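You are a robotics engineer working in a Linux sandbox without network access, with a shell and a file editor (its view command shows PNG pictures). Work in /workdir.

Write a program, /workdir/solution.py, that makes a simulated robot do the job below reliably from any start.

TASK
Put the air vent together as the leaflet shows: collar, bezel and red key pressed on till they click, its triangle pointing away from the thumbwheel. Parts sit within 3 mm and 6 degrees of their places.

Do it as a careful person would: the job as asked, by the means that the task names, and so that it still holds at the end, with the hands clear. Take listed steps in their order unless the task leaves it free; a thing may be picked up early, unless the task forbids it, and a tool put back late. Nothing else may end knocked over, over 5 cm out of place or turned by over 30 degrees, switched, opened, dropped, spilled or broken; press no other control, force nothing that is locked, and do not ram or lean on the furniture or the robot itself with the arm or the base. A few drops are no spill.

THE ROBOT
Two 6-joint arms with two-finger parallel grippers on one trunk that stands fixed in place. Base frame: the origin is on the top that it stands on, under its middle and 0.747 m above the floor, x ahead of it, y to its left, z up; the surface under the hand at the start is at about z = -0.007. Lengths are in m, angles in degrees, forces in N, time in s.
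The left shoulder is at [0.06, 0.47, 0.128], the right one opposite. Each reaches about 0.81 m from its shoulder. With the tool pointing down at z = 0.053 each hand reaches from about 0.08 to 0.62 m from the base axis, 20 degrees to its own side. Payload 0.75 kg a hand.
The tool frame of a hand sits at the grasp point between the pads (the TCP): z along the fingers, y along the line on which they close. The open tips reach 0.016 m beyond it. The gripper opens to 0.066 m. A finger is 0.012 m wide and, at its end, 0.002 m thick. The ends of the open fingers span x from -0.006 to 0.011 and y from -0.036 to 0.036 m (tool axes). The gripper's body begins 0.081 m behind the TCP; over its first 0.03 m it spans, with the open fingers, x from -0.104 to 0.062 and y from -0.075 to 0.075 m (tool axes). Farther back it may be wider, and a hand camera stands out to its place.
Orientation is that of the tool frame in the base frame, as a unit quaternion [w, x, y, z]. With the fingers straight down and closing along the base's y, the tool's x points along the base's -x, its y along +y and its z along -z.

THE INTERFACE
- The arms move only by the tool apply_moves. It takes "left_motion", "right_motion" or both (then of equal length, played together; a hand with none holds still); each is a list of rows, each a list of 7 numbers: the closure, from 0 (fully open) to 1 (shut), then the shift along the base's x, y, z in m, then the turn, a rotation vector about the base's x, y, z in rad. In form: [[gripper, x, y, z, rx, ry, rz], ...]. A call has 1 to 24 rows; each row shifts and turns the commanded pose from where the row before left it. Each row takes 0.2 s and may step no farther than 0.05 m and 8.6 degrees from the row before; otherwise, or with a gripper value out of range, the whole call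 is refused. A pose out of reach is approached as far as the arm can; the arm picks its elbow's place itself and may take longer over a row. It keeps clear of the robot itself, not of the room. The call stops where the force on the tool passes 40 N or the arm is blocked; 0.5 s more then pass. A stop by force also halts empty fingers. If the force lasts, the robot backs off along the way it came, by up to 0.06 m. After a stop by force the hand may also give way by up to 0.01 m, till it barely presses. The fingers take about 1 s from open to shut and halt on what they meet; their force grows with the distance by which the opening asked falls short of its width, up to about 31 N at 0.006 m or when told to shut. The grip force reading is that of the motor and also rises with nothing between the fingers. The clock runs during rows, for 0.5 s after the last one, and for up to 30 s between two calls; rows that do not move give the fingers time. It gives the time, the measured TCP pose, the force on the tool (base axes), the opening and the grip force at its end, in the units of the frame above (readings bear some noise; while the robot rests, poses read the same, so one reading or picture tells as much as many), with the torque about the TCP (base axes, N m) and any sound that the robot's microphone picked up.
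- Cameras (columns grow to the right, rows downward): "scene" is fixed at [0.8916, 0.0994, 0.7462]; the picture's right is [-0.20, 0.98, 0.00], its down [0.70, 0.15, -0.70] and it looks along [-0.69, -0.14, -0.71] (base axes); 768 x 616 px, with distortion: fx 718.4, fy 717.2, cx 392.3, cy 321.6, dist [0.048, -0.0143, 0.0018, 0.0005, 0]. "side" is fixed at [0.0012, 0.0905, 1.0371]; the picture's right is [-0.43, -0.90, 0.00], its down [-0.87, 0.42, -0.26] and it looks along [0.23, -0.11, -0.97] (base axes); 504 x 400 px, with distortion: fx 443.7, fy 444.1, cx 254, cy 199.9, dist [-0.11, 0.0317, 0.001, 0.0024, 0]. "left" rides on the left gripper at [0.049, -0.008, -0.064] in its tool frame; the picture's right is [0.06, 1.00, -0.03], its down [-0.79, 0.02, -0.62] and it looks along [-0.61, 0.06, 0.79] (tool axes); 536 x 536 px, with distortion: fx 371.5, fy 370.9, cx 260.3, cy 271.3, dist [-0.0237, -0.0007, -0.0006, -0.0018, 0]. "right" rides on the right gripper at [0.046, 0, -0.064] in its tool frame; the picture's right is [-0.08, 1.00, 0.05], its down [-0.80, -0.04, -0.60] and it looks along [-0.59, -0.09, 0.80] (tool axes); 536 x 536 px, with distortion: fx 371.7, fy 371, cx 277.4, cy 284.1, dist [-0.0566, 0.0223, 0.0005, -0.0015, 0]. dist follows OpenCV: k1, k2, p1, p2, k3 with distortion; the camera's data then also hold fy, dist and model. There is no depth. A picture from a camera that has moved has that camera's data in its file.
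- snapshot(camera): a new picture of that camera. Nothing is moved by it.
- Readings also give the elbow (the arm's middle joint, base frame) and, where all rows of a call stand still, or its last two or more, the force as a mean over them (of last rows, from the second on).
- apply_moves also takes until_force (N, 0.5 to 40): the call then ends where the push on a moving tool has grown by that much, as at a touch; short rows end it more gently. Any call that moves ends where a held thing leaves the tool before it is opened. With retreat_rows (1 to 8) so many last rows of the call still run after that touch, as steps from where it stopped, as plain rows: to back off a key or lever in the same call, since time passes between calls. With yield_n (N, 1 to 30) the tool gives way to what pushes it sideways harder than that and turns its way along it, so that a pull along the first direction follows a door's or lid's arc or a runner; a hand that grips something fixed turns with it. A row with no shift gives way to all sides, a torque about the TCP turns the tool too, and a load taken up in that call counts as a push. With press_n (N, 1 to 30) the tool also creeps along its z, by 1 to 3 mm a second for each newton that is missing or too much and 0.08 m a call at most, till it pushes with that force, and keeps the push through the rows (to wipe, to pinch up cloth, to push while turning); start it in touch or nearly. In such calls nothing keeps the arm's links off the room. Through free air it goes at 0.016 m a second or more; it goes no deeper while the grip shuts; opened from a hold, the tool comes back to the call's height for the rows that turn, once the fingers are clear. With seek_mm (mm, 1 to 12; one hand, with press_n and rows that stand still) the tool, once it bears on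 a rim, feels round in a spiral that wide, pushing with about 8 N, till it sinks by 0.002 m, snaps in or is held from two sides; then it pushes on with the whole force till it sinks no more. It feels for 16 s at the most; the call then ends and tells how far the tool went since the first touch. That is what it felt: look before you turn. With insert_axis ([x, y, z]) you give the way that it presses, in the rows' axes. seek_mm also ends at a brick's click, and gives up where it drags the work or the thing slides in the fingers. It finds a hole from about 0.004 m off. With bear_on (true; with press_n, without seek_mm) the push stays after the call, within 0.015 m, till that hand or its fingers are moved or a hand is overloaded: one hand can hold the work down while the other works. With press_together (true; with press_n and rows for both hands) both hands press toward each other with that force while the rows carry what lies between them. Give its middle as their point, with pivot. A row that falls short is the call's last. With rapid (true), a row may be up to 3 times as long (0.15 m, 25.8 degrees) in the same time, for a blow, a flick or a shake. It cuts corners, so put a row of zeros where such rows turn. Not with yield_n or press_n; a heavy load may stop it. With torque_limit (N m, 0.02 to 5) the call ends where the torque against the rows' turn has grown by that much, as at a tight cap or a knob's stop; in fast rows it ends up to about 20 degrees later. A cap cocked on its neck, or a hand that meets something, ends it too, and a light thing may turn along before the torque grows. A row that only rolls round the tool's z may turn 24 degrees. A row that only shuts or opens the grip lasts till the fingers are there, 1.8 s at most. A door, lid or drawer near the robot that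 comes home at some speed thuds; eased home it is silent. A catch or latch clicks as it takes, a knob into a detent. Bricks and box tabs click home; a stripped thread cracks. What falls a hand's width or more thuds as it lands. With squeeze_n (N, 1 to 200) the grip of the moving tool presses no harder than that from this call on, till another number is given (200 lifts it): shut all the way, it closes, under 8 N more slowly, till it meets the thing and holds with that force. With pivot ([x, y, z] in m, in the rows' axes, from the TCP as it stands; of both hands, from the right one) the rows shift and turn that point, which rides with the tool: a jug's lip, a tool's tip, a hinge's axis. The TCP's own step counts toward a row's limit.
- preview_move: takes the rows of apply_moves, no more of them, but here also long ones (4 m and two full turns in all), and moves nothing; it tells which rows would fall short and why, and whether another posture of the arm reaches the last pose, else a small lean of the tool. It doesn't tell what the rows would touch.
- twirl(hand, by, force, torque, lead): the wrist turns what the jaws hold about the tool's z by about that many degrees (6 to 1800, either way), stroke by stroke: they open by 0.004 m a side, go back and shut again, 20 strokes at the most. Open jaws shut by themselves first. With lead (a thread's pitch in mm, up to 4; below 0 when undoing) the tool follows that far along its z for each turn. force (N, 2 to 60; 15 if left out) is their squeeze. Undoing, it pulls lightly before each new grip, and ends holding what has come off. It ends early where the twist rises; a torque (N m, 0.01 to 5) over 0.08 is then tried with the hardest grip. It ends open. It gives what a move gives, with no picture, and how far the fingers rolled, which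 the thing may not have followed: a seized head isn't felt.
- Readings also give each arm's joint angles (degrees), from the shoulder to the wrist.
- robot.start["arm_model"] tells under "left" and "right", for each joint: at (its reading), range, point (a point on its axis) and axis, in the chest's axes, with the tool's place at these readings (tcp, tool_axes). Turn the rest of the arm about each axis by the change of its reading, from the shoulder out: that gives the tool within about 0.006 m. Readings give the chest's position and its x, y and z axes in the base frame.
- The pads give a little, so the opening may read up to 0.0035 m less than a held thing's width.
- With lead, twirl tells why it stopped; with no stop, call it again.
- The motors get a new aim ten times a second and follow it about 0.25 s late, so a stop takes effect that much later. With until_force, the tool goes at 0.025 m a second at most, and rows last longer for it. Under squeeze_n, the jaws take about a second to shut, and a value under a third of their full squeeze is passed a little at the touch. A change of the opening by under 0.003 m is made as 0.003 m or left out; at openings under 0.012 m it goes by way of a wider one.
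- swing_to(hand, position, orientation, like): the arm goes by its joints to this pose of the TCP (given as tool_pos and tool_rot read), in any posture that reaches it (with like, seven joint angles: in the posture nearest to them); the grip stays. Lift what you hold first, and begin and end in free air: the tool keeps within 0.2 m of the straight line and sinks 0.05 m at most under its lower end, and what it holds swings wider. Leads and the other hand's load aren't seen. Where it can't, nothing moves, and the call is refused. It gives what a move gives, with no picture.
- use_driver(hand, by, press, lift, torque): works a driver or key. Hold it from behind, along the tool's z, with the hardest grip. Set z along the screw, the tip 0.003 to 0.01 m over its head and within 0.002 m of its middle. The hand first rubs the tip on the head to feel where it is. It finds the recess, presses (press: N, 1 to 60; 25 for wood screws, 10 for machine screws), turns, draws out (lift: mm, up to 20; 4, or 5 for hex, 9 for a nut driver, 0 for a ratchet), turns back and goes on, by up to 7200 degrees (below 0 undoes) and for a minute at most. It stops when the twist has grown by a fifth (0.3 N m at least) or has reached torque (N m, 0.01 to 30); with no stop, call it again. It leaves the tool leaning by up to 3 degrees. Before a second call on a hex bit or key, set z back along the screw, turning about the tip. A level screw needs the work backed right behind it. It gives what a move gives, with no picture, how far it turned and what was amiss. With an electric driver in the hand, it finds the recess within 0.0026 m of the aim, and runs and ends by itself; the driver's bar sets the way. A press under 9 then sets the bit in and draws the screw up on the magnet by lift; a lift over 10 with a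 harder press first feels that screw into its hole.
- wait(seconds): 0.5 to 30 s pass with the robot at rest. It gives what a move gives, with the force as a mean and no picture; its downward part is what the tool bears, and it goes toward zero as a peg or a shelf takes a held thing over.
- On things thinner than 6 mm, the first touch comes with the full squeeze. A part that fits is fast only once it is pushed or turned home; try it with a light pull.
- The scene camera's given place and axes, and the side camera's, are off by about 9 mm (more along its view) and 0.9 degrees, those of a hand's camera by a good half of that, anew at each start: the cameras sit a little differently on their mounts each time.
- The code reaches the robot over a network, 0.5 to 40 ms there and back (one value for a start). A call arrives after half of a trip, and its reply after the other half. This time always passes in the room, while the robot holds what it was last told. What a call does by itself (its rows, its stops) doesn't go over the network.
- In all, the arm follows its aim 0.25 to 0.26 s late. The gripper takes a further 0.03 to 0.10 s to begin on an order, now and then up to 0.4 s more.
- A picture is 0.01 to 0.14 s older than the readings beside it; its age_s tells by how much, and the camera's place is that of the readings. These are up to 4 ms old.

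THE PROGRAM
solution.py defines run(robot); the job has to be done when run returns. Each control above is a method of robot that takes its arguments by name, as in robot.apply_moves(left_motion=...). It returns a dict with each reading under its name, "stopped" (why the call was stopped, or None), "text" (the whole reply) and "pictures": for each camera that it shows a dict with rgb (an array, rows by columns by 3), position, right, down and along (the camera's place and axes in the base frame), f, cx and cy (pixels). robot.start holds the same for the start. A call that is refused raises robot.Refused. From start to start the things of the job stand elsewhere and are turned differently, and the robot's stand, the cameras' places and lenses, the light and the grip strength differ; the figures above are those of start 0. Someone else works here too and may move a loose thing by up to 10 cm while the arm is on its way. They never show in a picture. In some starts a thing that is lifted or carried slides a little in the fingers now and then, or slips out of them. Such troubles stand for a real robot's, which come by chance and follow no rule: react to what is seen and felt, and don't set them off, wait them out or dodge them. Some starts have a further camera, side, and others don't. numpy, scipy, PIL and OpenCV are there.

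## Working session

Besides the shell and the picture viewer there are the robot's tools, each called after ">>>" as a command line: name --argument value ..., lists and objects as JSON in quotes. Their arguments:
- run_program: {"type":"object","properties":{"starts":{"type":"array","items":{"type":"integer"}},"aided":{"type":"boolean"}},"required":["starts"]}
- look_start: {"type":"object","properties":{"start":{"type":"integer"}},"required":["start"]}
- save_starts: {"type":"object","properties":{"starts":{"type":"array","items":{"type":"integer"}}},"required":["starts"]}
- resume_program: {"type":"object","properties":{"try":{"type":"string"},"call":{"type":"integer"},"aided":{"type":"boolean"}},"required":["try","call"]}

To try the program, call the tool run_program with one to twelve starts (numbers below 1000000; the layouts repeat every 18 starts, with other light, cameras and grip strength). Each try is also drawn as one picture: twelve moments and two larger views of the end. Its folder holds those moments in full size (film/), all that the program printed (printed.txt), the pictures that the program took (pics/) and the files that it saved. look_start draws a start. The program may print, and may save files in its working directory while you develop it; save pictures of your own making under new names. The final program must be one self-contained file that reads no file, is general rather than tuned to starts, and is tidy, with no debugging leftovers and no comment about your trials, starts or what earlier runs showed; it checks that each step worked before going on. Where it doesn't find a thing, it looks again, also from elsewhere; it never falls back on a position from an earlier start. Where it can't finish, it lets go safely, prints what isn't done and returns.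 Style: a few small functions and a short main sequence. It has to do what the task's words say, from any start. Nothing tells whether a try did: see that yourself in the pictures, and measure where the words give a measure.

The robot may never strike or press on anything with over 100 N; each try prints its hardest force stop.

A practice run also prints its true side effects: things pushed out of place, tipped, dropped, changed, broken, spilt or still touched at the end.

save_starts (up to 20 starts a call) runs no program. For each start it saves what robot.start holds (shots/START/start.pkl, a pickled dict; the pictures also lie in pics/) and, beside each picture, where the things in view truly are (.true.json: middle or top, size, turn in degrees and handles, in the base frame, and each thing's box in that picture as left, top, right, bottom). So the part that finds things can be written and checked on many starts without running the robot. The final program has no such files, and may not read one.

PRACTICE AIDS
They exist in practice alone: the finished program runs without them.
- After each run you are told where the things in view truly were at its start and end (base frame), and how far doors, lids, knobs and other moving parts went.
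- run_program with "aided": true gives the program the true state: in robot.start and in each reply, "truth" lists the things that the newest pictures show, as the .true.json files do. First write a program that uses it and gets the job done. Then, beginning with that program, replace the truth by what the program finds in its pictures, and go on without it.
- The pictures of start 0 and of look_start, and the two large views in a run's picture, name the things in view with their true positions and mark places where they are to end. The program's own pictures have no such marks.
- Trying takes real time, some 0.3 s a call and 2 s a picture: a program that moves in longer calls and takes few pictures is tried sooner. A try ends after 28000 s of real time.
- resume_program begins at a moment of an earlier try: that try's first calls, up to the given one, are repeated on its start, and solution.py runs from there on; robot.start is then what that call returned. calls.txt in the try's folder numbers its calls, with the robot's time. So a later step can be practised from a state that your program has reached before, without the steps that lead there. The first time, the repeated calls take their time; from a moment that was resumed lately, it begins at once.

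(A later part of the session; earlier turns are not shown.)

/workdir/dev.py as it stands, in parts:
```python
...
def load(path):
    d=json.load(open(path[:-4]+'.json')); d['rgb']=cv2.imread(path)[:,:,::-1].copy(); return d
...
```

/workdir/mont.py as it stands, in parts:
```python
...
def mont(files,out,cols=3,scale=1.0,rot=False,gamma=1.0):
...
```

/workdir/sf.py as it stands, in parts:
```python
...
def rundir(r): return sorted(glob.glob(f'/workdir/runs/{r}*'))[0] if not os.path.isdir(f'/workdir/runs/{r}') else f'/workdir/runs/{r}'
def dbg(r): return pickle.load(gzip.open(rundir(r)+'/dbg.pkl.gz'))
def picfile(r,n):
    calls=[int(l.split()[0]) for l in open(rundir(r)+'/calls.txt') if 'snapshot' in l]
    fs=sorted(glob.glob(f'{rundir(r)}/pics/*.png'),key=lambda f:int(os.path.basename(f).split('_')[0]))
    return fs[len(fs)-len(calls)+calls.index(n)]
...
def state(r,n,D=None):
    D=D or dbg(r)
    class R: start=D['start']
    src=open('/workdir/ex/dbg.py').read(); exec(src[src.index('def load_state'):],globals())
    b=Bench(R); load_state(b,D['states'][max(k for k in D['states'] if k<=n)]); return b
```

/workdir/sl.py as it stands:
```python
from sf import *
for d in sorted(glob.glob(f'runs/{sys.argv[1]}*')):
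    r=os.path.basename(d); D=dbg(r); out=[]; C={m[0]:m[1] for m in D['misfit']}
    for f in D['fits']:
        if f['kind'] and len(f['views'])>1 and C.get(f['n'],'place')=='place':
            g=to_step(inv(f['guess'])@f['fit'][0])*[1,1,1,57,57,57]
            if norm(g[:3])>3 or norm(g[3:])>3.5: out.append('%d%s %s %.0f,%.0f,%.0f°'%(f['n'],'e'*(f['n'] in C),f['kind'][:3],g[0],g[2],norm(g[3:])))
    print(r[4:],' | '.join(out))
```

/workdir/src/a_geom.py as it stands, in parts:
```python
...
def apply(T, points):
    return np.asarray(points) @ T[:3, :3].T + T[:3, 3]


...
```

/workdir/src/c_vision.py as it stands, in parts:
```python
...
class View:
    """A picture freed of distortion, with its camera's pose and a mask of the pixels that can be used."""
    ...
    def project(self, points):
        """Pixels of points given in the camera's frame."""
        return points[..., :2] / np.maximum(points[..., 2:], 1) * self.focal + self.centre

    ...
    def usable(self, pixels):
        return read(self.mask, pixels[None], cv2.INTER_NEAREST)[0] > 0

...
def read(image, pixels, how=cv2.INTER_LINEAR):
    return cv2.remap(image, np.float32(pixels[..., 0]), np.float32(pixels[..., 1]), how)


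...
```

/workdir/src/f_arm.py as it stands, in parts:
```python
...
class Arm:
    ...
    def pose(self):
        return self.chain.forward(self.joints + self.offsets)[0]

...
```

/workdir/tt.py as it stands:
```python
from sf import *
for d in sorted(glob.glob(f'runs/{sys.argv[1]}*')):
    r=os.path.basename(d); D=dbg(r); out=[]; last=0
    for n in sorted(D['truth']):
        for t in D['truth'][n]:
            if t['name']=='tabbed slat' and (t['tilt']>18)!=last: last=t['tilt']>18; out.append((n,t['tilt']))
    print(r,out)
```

>>> run_program --starts '[29,30,37,79,139,40]' --aided true

```text
start 29: the program ran to its end; ended at 918 s after 883 calls; force stops 0; side effects: none; picture: runs/016_start29/film.png
truly, at the start (base frame, m): short vane middle [0.097, 0.238, 0.017], turned 177.0 degrees; short vane middle [0.095, 0.203, 0.017], turned 177.0 degrees; short vane middle [0.093, 0.169, 0.017], turned 177.0 degrees; short vane middle [0.092, 0.135, 0.017], turned 177.0 degrees; short vane middle [0.09, 0.1, 0.017], turned 177.0 degrees; long slat middle [0.251, -0.233, 0.017], turned 84.0 degrees; tabbed slat middle [0.187, -0.226, 0.02], turned 84.0 degrees; long slat middle [0.155, -0.223, 0.017], turned 84.0 degrees; long slat middle [0.219, -0.23, 0.017], turned 84.0 degrees; thumbwheel middle [0.391, 0.019, 0.012], turned -15.0 degrees; vent collar middle [0.351, 0.382, 0.013], turned -150.0 degrees; vent bezel middle [0.427, -0.25, 0.004], turned -99.0 degrees; hazard key middle [0.386, 0.188, 0.0], turned -146.0 degrees; vent housing middle [0.265, -0.006, 0.021], turned -79.0 degrees; wheel stand middle [0.444, -0.043, 0.009], turned -49.0 degrees; leaflet middle [0.587, 0.055, 0.126], turned -79.0 degrees
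truly, at the end (base frame, m): short vane middle [0.256, 0.039, 0.034], turned -169.0 degrees; short vane middle [0.262, 0.011, 0.034], turned -169.0 degrees; short vane middle [0.272, -0.043, 0.034], turned 11.0 degrees; long slat middle [0.233, 0.005, 0.067], turned 101.0 degrees; tabbed slat middle [0.252, 0.01, 0.07], turned 101.0 degrees; long slat middle [0.271, 0.014, 0.067], turned 101.0 degrees; long slat middle [0.29, 0.017, 0.067], turned -79.0 degrees; thumbwheel middle [0.265, -0.086, 0.07], turned -79.0 degrees; vent collar middle [0.265, -0.006, 0.055], turned -79.0 degrees; vent bezel middle [0.265, -0.006, 0.079], turned -79.0 degrees; hazard key middle [0.303, -0.079, 0.091], turned -78.0 degrees; slat stand middle [0.202, -0.228, 0.009], turned -96.0 degrees; vane stand middle [0.093, 0.173, 0.009], turned -3.0 degrees; detailing brush middle [0.509, 0.513, 0.005], turned -27.0 degrees; vent housing middle [0.265, -0.006, 0.021], turned -79.0 degrees
vane 55 L:1.4 p1.1 i0.8
vane 112 L:0.0 p1.2 i1.0
vane 157 L:0.0 p1.2 i0.9
vane 202 L:0.0 p1.8 i0.9
vane 244 L:0.0 p1.4 i0.9
collar 287 L:0.7 p2.0 i0.5 F8 snap
tabbed slat 367 R:0.8 p2.2 i1.7
slat 426 R:0.3 p1.6 i1.0
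slat 482 R:0.4 p1.6 i1.9
slat 532 R:0.9 p2.0 i0.7
thumbwheel 589 R:1.0 p4.7 p1.7 i1.3
bezel 662 R:0.9 p17.7 p1.9 i0.3 F15 snap
key 771 L:2.7 p1.7 R:0.1 p0.7 i0.8 F20 snap
883 1203

start 30: the program ran to its end; ended at 1102 s after 1021 calls; force stops 0; side effects: none; picture: runs/016_start30/film.png
truly, at the start (base frame, m): short vane middle [0.224, 0.294, 0.011], turned -164.0 degrees; short vane middle [0.232, 0.265, 0.011], turned -164.0 degrees; short vane middle [0.24, 0.237, 0.011], turned -164.0 degrees; short vane middle [0.248, 0.208, 0.011], turned -164.0 degrees; short vane middle [0.256, 0.18, 0.011], turned -164.0 degrees; long slat middle [0.247, -0.247, 0.011], turned 123.0 degrees; tabbed slat middle [0.2, -0.277, 0.014], turned 123.0 degrees; long slat middle [0.177, -0.293, 0.011], turned 123.0 degrees; long slat middle [0.224, -0.262, 0.011], turned 123.0 degrees; thumbwheel middle [0.372, 0.082, 0.007], turned 132.0 degrees; vent collar middle [0.396, 0.252, 0.008], turned 113.0 degrees; vent bezel middle [0.415, -0.375, 0.0], turned 170.0 degrees; hazard key middle [0.119, 0.286, -0.003], turned -16.0 degrees; vent housing middle [0.275, -0.028, 0.015], turned -83.0 degrees; vane stand middle [0.24, 0.237, 0.004], turned 16.0 degrees; wheel stand middle [0.422, -0.12, 0.004], turned -31.0 degrees
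truly, at the end (base frame, m): short vane middle [0.267, 0.034, 0.026], turned -173.0 degrees; short vane middle [0.27, 0.011, 0.026], turned -173.0 degrees; short vane middle [0.273, -0.013, 0.026], turned -173.0 degrees; short vane middle [0.276, -0.037, 0.026], turned -173.0 degrees; long slat middle [0.282, -0.013, 0.054], turned 97.0 degrees; tabbed slat middle [0.265, -0.015, 0.057], turned 97.0 degrees; long slat middle [0.298, -0.011, 0.054], turned -83.0 degrees; long slat middle [0.249, -0.017, 0.054], turned 97.0 degrees; thumbwheel middle [0.271, -0.096, 0.057], turned 97.0 degrees; vent collar middle [0.275, -0.029, 0.044], turned -83.0 degrees; vent bezel middle [0.275, -0.029, 0.065], turned -83.0 degrees; hazard key middle [0.304, -0.093, 0.075], turned -81.0 degrees; slat stand middle [0.21, -0.27, 0.004], turned -57.0 degrees; vane stand middle [0.239, 0.24, 0.004], turned 15.0 degrees; wheel stand middle [0.422, -0.12, 0.004], turned -31.0 degrees; vent housing middle [0.275, -0.029, 0.015], turned -83.0 degrees
vane 55 L:2.3 p1.3 i0.7
vane 103 L:0.6 p1.4 i0.8
vane 156 L:0.0 p1.7 i1.1
vane 201 L:0.0 p0.9 i0.6
vane 251 L:0.0 p6.2 p0.9 i0.6
collar 315 L:1.3 p3.8 i0.4 F15 snap
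tabbed slat 399 R:0.0 p0.9 i1.3
slat 453 R:0.5 p3.0 i1.9
slat 507 R:0.4 p1.1 i1.3
slat 557 R:0.9 p2.3 i1.5
thumbwheel 609 L:2.0 p1.5 R:0.0 p0.8 i1.1
bezel 705 R:0.9 p12.6 p8.1 p1.9 i1.1 F14 snap
TIPPED 882
key 903 L:4.7 p2.0 R:0.3 p1.3 i1.5 F22 snap
1021 1407

start 37: the program ran to its end; ended at 977 s after 869 calls; force stops 0; side effects: none; picture: runs/016_start37/film.png
truly, at the start (base frame, m): short vane middle [0.035, 0.251, 0.013], turned 170.0 degrees; short vane middle [0.029, 0.219, 0.013], turned 170.0 degrees; short vane middle [0.024, 0.187, 0.013], turned 170.0 degrees; short vane middle [0.018, 0.155, 0.013], turned 170.0 degrees; short vane middle [0.013, 0.123, 0.013], turned 170.0 degrees; long slat middle [0.27, -0.266, 0.013], turned 129.0 degrees; tabbed slat middle [0.222, -0.304, 0.016], turned 129.0 degrees; long slat middle [0.198, -0.323, 0.013], turned 129.0 degrees; long slat middle [0.246, -0.285, 0.013], turned 129.0 degrees; thumbwheel middle [0.06, -0.072, 0.008], turned -3.0 degrees; vent collar middle [0.194, 0.245, 0.009], turned -73.0 degrees; vent bezel middle [0.449, -0.265, 0.0], turned -178.0 degrees; hazard key middle [0.275, 0.025, -0.003], turned -82.0 degrees; wheel stand middle [0.313, -0.073, 0.005], turned -96.0 degrees; leaflet middle [0.478, 0.089, 0.123], turned -76.0 degrees; vent housing middle [0.156, -0.005, 0.017], turned -76.0 degrees
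truly, at the end (base frame, m): short vane middle [0.166, -0.039, 0.029], turned 14.0 degrees; short vane middle [0.159, -0.014, 0.029], turned 14.0 degrees; short vane middle [0.153, 0.012, 0.029], turned 14.0 degrees; short vane middle [0.147, 0.037, 0.029], turned 14.0 degrees; short vane middle [0.141, 0.063, 0.029], turned 14.0 degrees; long slat middle [0.127, 0.005, 0.061], turned 104.0 degrees; tabbed slat middle [0.144, 0.009, 0.064], turned 104.0 degrees; long slat middle [0.179, 0.018, 0.061], turned -76.0 degrees; long slat middle [0.162, 0.014, 0.061], turned 104.0 degrees; thumbwheel middle [0.161, -0.08, 0.064], turned 104.0 degrees; vent collar middle [0.157, -0.005, 0.049], turned -76.0 degrees; vent bezel middle [0.157, -0.005, 0.072], turned -76.0 degrees; hazard key middle [0.196, -0.072, 0.083], turned -75.0 degrees; slat stand middle [0.231, -0.297, 0.005], turned -52.0 degrees; detailing brush middle [0.425, 0.447, 0.001], turned -81.0 degrees; leaflet middle [0.478, 0.089, 0.123], turned -76.0 degrees
vane 51 L:0.6 p3.2 i0.8
vane 104 L:0.0 p3.5 i1.0
vane 155 L:0.0 p1.4 i1.0
vane 204 L:0.0 p0.9 i0.8
vane 254 L:2.0 p0.9 i0.7
collar 304 L:0.0 p2.6 i0.9 F10 snap
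tabbed slat 379 R:0.0 p4.4 p1.1 i0.6
slat 462 R:0.4 p1.2 i1.2
slat 514 R:0.3 p2.9 i0.8
slat 565 R:1.6 p2.2 i1.3
thumbwheel 616 R:2.5 p0.9 i1.9
bezel 669 R:1.6 p1.7 i0.5 F9 snap
key 754 R:1.2 p4.7 p1.2 i1.1 F13 snap
869 1229

start 79: the program ran to its end; ended at 943 s after 850 calls; force stops 0; side effects: none; picture: runs/016_start79/film.png
truly, at the start (base frame, m): short vane middle [0.252, -0.205, 0.015], turned -167.0 degrees; short vane middle [0.259, -0.235, 0.015], turned -167.0 degrees; short vane middle [0.266, -0.266, 0.015], turned -167.0 degrees; short vane middle [0.273, -0.297, 0.015], turned -167.0 degrees; short vane middle [0.281, -0.327, 0.015], turned -167.0 degrees; long slat middle [0.08, 0.291, 0.015], turned 152.0 degrees; tabbed slat middle [0.052, 0.239, 0.018], turned 152.0 degrees; long slat middle [0.038, 0.213, 0.015], turned 152.0 degrees; long slat middle [0.066, 0.265, 0.015], turned 152.0 degrees; thumbwheel middle [0.153, 0.07, 0.01], turned -124.0 degrees; vent collar middle [0.339, 0.235, 0.011], turned -66.0 degrees; vent bezel middle [0.552, -0.217, 0.003], turned 4.0 degrees; hazard key middle [0.091, 0.025, 0.0], turned -72.0 degrees; wheel stand middle [0.417, 0.033, 0.007], turned -55.0 degrees; vent housing middle [0.241, 0.033, 0.019], turned -79.0 degrees; vane stand middle [0.266, -0.266, 0.007], turned 13.0 degrees
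truly, at the end (base frame, m): long slat middle [0.212, 0.043, 0.061], turned 101.0 degrees; tabbed slat middle [0.229, 0.048, 0.064], turned -79.0 degrees; long slat middle [0.246, 0.051, 0.061], turned 101.0 degrees; long slat middle [0.264, 0.054, 0.061], turned 101.0 degrees; thumbwheel middle [0.241, -0.04, 0.064], turned 101.0 degrees; vent collar middle [0.241, 0.032, 0.05], turned -79.0 degrees; vent bezel middle [0.241, 0.032, 0.072], turned -79.0 degrees; hazard key middle [0.276, -0.034, 0.083], turned -78.0 degrees; vane stand middle [0.266, -0.265, 0.007], turned 13.0 degrees; slat stand middle [0.059, 0.252, 0.007], turned -29.0 degrees; detailing brush middle [0.452, 0.567, 0.004], turned -86.0 degrees
vane 55 R:4.4 p1.8 i0.6
vane 102 R:1.8 p0.8 i0.4
vane 159 R:0.4 p0.8 i0.8
vane 212 R:0.0 p1.3 i0.7
vane 263 R:0.0 p1.7 i0.6
collar 313 L:0.0 p1.8 i0.5 F6 snap
tabbed slat 382 L:0.0 p1.0 i0.6
slat 435 L:1.2 p1.4 i0.6
slat 486 L:0.0 p0.9 i0.4
slat 535 L:0.7 p0.9 i0.6
thumbwheel 582 R:0.3 p1.7 i0.7
bezel 640 R:2.2 p5.2 p2.9 i0.5 F11 snap
key 761 R:5.4 p2.2 i1.3 F28 snap
850 1184

start 139: the program ran to its end; ended at 947 s after 900 calls; force stops 0; side effects: none; picture: runs/016_start139/film.png
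truly, at the start (base frame, m): short vane middle [0.151, 0.236, 0.015], turned 127.0 degrees; short vane middle [0.124, 0.216, 0.015], turned 127.0 degrees; short vane middle [0.097, 0.195, 0.015], turned 127.0 degrees; short vane middle [0.07, 0.175, 0.015], turned 127.0 degrees; short vane middle [0.043, 0.154, 0.015], turned 127.0 degrees; long slat middle [0.187, -0.254, 0.015], turned 96.0 degrees; tabbed slat middle [0.25, -0.248, 0.018], turned 96.0 degrees; long slat middle [0.155, -0.257, 0.015], turned 96.0 degrees; long slat middle [0.218, -0.251, 0.015], turned 96.0 degrees; thumbwheel middle [0.384, 0.111, 0.01], turned 175.0 degrees; vent collar middle [0.386, 0.261, 0.011], turned -12.0 degrees; vent bezel middle [0.49, -0.348, 0.002], turned 158.0 degrees; hazard key middle [0.326, 0.033, -0.001], turned 179.0 degrees; wheel stand middle [0.368, -0.09, 0.01], turned 96.0 degrees; vent housing middle [0.228, -0.004, 0.019], turned -88.0 degrees; leaflet middle [0.554, -0.029, 0.124], turned -84.0 degrees
truly, at the end (base frame, m): short vane middle [0.229, -0.041, 0.031], turned -178.0 degrees; short vane middle [0.229, -0.014, 0.031], turned 2.0 degrees; short vane middle [0.228, 0.013, 0.032], turned 2.0 degrees; short vane middle [0.227, 0.041, 0.032], turned 2.0 degrees; short vane middle [0.226, 0.068, 0.032], turned 2.0 degrees; long slat middle [0.237, 0.013, 0.064], turned 92.0 degrees; tabbed slat middle [0.217, 0.013, 0.068], turned 92.0 degrees; long slat middle [0.198, 0.012, 0.064], turned -88.0 degrees; long slat middle [0.256, 0.014, 0.064], turned 92.0 degrees; thumbwheel middle [0.215, -0.082, 0.068], turned -88.0 degrees; vent collar middle [0.228, -0.005, 0.052], turned -88.0 degrees; vent bezel middle [0.228, -0.005, 0.076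], turned -88.0 degrees; hazard key middle [0.254, -0.081, 0.088], turned -88.0 degrees; slat stand middle [0.203, -0.252, 0.007], turned -84.0 degrees; vane stand middle [0.096, 0.194, 0.007], turned -53.0 degrees; detailing brush middle [0.515, 0.477, 0.001], turned -23.0 degrees
vane 55 L:0.1 p1.4 i0.6
vane 102 L:0.0 p1.2 i0.8
vane 146 L:0.0 p1.4 i1.2
vane 194 L:0.0 p0.9 i0.7
vane 237 L:0.0 p4.5 p0.8 i0.6
collar 312 L:0.8 p3.4 i0.3 F13 snap
tabbed slat 394 R:0.8 p1.0 i1.9
slat 445 R:1.2 p5.4 p4.0 p3.1 i1.2
slat 567 R:0.1 p1.6 i1.2
slat 615 R:0.3 p2.5 i1.2
thumbwheel 666 R:1.8 p1.5 i1.4
bezel 728 R:1.1 p2.0 i0.8 F10 snap
key 811 R:3.1 p3.0 i1.3 F23 snap
900 1207

start 40: the program ran to its end; ended at 841 s after 807 calls; force stops 0; side effects: none; picture: runs/016_start40/film.png
truly, at the start (base frame, m): short vane middle [0.184, -0.369, 0.01], turned 21.0 degrees; short vane middle [0.174, -0.341, 0.01], turned 21.0 degrees; short vane middle [0.163, -0.313, 0.01], turned -159.0 degrees; short vane middle [0.152, -0.285, 0.01], turned 21.0 degrees; short vane middle [0.142, -0.257, 0.01], turned -160.0 degrees; long slat middle [0.132, 0.228, 0.01], turned -87.0 degrees; tabbed slat middle [0.104, 0.227, 0.013], turned 93.0 degrees; long slat middle [0.16, 0.23, 0.01], turned -87.0 degrees; long slat middle [0.076, 0.225, 0.01], turned 93.0 degrees; thumbwheel middle [0.298, -0.016, 0.006], turned -46.0 degrees; vent collar middle [0.334, 0.241, 0.007], turned -102.0 degrees; vent bezel middle [0.372, -0.292, -0.001], turned 0.0 degrees; hazard key middle [0.06, -0.148, -0.004], turned 133.0 degrees; detailing brush middle [0.532, 0.398, 0.0], turned -94.0 degrees; vane stand middle [0.163, -0.313, 0.003], turned -159.0 degrees; cleaner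 bottle middle [0.507, -0.52, 0.083], turned -64.0 degrees
truly, at the end (base frame, m): short vane middle [0.208, 0.022, 0.025], turned 180.0 degrees; short vane middle [0.209, -0.002, 0.025], turned 180.0 degrees; short vane middle [0.209, -0.027, 0.025], turned 179.0 degrees; short vane middle [0.208, -0.05, 0.025], turned 0.0 degrees; short vane middle [0.208, -0.075, 0.025], turned 179.0 degrees; long slat middle [0.217, -0.027, 0.054], turned -91.0 degrees; tabbed slat middle [0.2, -0.027, 0.057], turned 89.0 degrees; long slat middle [0.234, -0.027, 0.054], turned -91.0 degrees; long slat middle [0.183, -0.027, 0.054], turned 89.0 degrees; thumbwheel middle [0.194, -0.11, 0.057], turned 89.0 degrees; vent collar middle [0.208, -0.042, 0.044], turned -91.0 degrees; vent bezel middle [0.208, -0.042, 0.065], turned -91.0 degrees; hazard key middle [0.228, -0.111, 0.076], turned -91.0 degrees; vane stand middle [0.164, -0.312, 0.003], turned -160.0 degrees; slat stand middle [0.118, 0.227, 0.003], turned 93.0 degrees; cleaner bottle middle [0.507, -0.52, 0.083], turned -64.0 degrees
vane 55 R:1.2 p0.6 i0.6
vane 100 R:1.3 p4.1 p2.7 i0.4
vane 173 R:0.8 p0.8 i0.8
vane 218 R:0.6 p0.9 i0.8
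vane 261 R:0.0 p2.0 i0.6
collar 304 L:0.8 p3.3 i0.9 F13 snap
tabbed slat 381 L:0.0 p3.5 i0.8
slat 438 L:0.5 p2.0 i0.9
slat 487 L:0.4 p1.2 i0.7
slat 537 L:0.5 p2.7 i0.5
thumbwheel 587 R:0.7 p0.8 i1.2
bezel 631 R:1.4 p8.1 p2.3 i0.4 F15 snap
key 751 R:0.2 p1.0 snap
807 1139
```

```bash
cd /workdir && cp -r src old/src_016 && cat > ev.py <<'E'
from sf import *
for d in sorted(glob.glob(f'runs/{sys.argv[1]}*')):
    r=os.path.basename(d); D=dbg(r); out={}
    for n in sorted(D['truth']):
        now=collections.defaultdict(list)
        for t in D['truth'][n]: now[t['name']].append(t['tilt'])
        for k,v in now.items():
            if len(v)>=len(out.get(k,(0,[]))[1]): out[k]=(n,v)
    print(r,' '.join('%s@%d:%s'%(k.split()[-1][:5],n,','.join('%g'%x for x in v)) for k,(n,v) in out.items() if any(w in k for w in('vane','slat','wheel','collar','bezel','key')) and 'stand' not in k))
E
python3 ev.py 016; python3 tt.py 016; python3 sl.py 016; python3 - <<'E'
from sf import *
D=dbg('016_start30'); n=max(D['truth']); print(D['truth'][n][:3])
E
```

```text
016_start139 vane@900:0,0,0,0,0 slat@900:0,0,0 slat@900:0 thumb@900:0 colla@900:0 bezel@900:0 key@900:0
016_start29 vane@868:0,0,0,0,0 slat@883:0,0,0 slat@883:0 thumb@883:0 colla@883:0 bezel@883:0 key@883:0
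016_start30 vane@1008:0,0,0,0,0 slat@1021:0,0,0 slat@1021:0 thumb@1021:45 colla@1021:0 bezel@1021:0 key@1021:0
016_start37 vane@869:0,0,0,0,0 slat@869:0,0,0 slat@869:0 thumb@869:0 colla@869:0 bezel@869:0 key@869:0
016_start40 vane@807:0,0,0,0,0 slat@807:0,0,0 slat@807:0 thumb@807:0 colla@807:0 bezel@807:0 key@807:0
016_start79 vane@835:0,0,0,0,0 slat@850:0,0,0 slat@850:0 thumb@850:0 colla@850:0 bezel@850:0 key@850:0
016_start139 []
016_start29 []
016_start30 [(743, 46), (894, 0)]
016_start37 []
016_start40 []
016_start79 []
start139 695 thu 0,-1,5° | 837 key -0,-2,4° | 856e key 0,1,5°
start29 628e thu -0,-5,8° | 635 thu 0,7,6° | 710e bez -1,7,8°
start30 635 thu 0,3,1° | 672 thu -0,-3,1° | 733 bez 3,-1,4° | 776e bez -1,6,4° | 784 bez 1,-5,2° | 809e bez 4,-1,1° | 845e bez 3,-1,1° | 937e key 1,1,4°
start37 74 van -0,1,4° | 96e van -1,-3,3° | 639 thu 1,-0,5°
start40 
start79 182 van 0,-4,2° | 236 van -0,-3,3° | 407 tab 1,-4,1° | 692e bez 3,-1,2° | 700 bez -3,7,7°
[{'name': 'short vane', 'centre': [0.276, -0.037, 0.026], 'size': [0.074, 0.005, 0.026], 'yaw': -173.0, 'tilt': 0, 'foot_top_z': [0.013, 0.039]}, {'name': 'short vane', 'centre': [0.278, -0.061, 0.026], 'size': [0.074, 0.005, 0.026], 'yaw': -173.0, 'tilt': 0, 'foot_top_z': [0.013, 0.039]}, {'name': 'long slat', 'centre': [0.282, -0.013, 0.054], 'size': [0.133, 0.005, 0.026], 'yaw': 97.0, 'tilt': 0, 'foot_top_z': [0.041, 0.067]}]
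```

View /workdir/runs/016_start30/film.png

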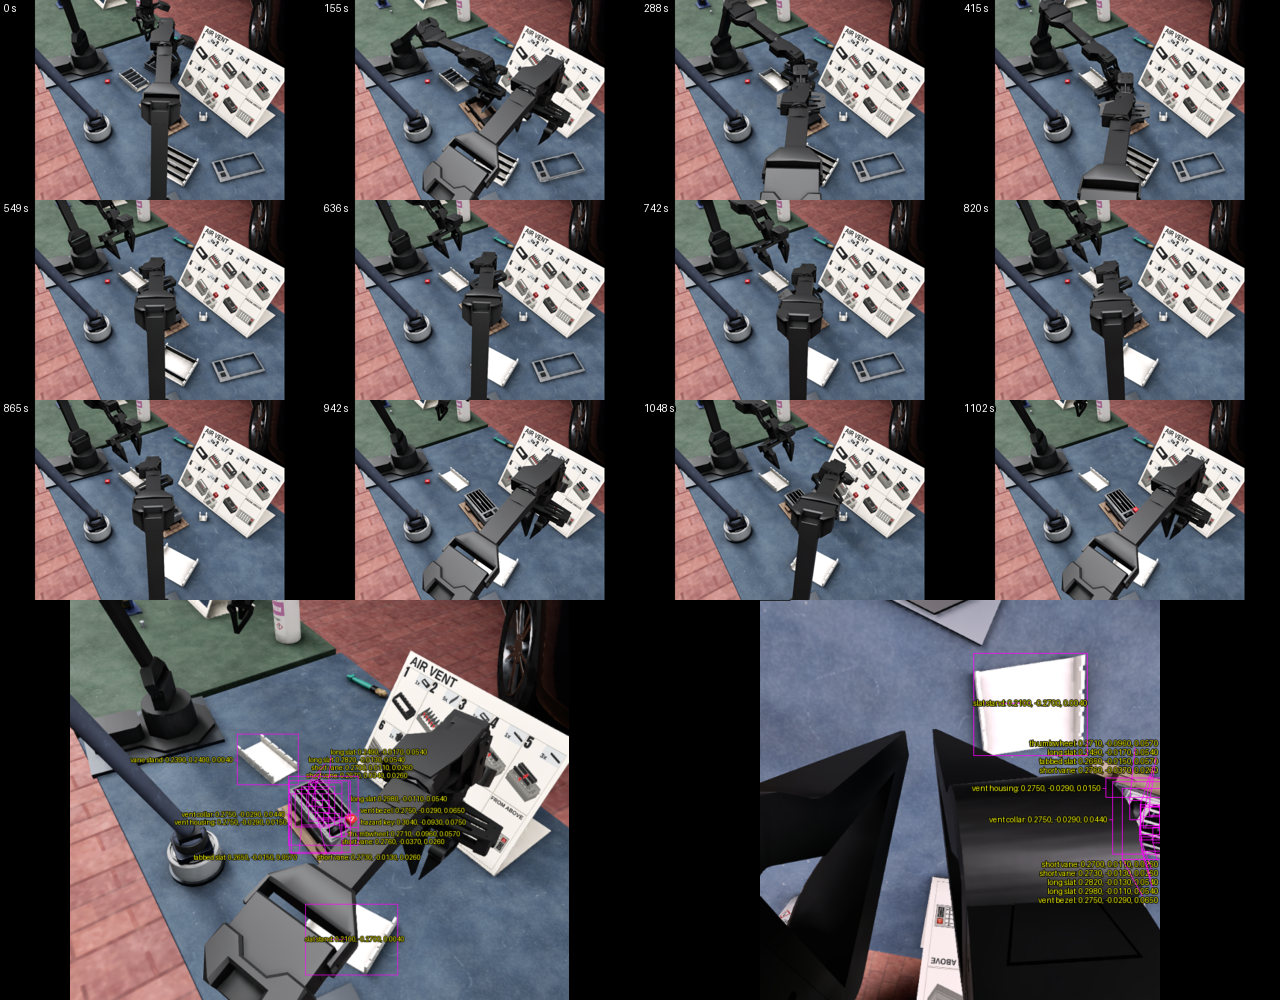

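```bash
cd /workdir && cat > t_leaf2.py <<'E'
from sf import *
ims=[]
for r in sys.argv[1:]:
    D=dbg(r); b=state(r,60,D); L=[t for t in b.things if t.kind=='leaflet'][0]
    P=apply(L.pose@pose(roll=-30),np.array([(-210,0,303),(210,0,303),(210,0,0),(-210,0,0)])); best=(0,None)
    G=apply(L.pose@pose(roll=-30),np.array([(x,0,z) for x in range(-200,201,40) for z in range(10,200,30)]))
    for f in sorted(glob.glob(rundir(r)+'/pics/*.png'))[:60]:
        if 'left' in f or 'right' in f:
            v=View(load(f)); p=apply(inv(v.pose),G); px=v.project(p); ok=v.usable(px)&(read(v.red_blue,px[None])[0].sum(1)>150)
            sc=(ok/np.maximum(p[:,2],50)).sum()
            if sc>best[0] and apply(inv(v.pose),P)[:,2].min()>20: best=(sc,v)
    v=best[1]; H=cv2.getPerspectiveTransform(np.float32(v.project(apply(inv(v.pose),P))),np.float32([(0,0),(630,0),(630,455),(0,455)]))
    im=cv2.warpPerspective(v.rgb[:,:,::-1],H,(630,455)); cv2.putText(im,r,(3,16),0,.6,(0,255,255)); ims.append(im)
mont(ims,'v/f.png',2)
E
python3 t_leaf2.py 016_start29 016_start30 016_start37 016_start40 016_start79 016_start139
```

```text
(no output)
```

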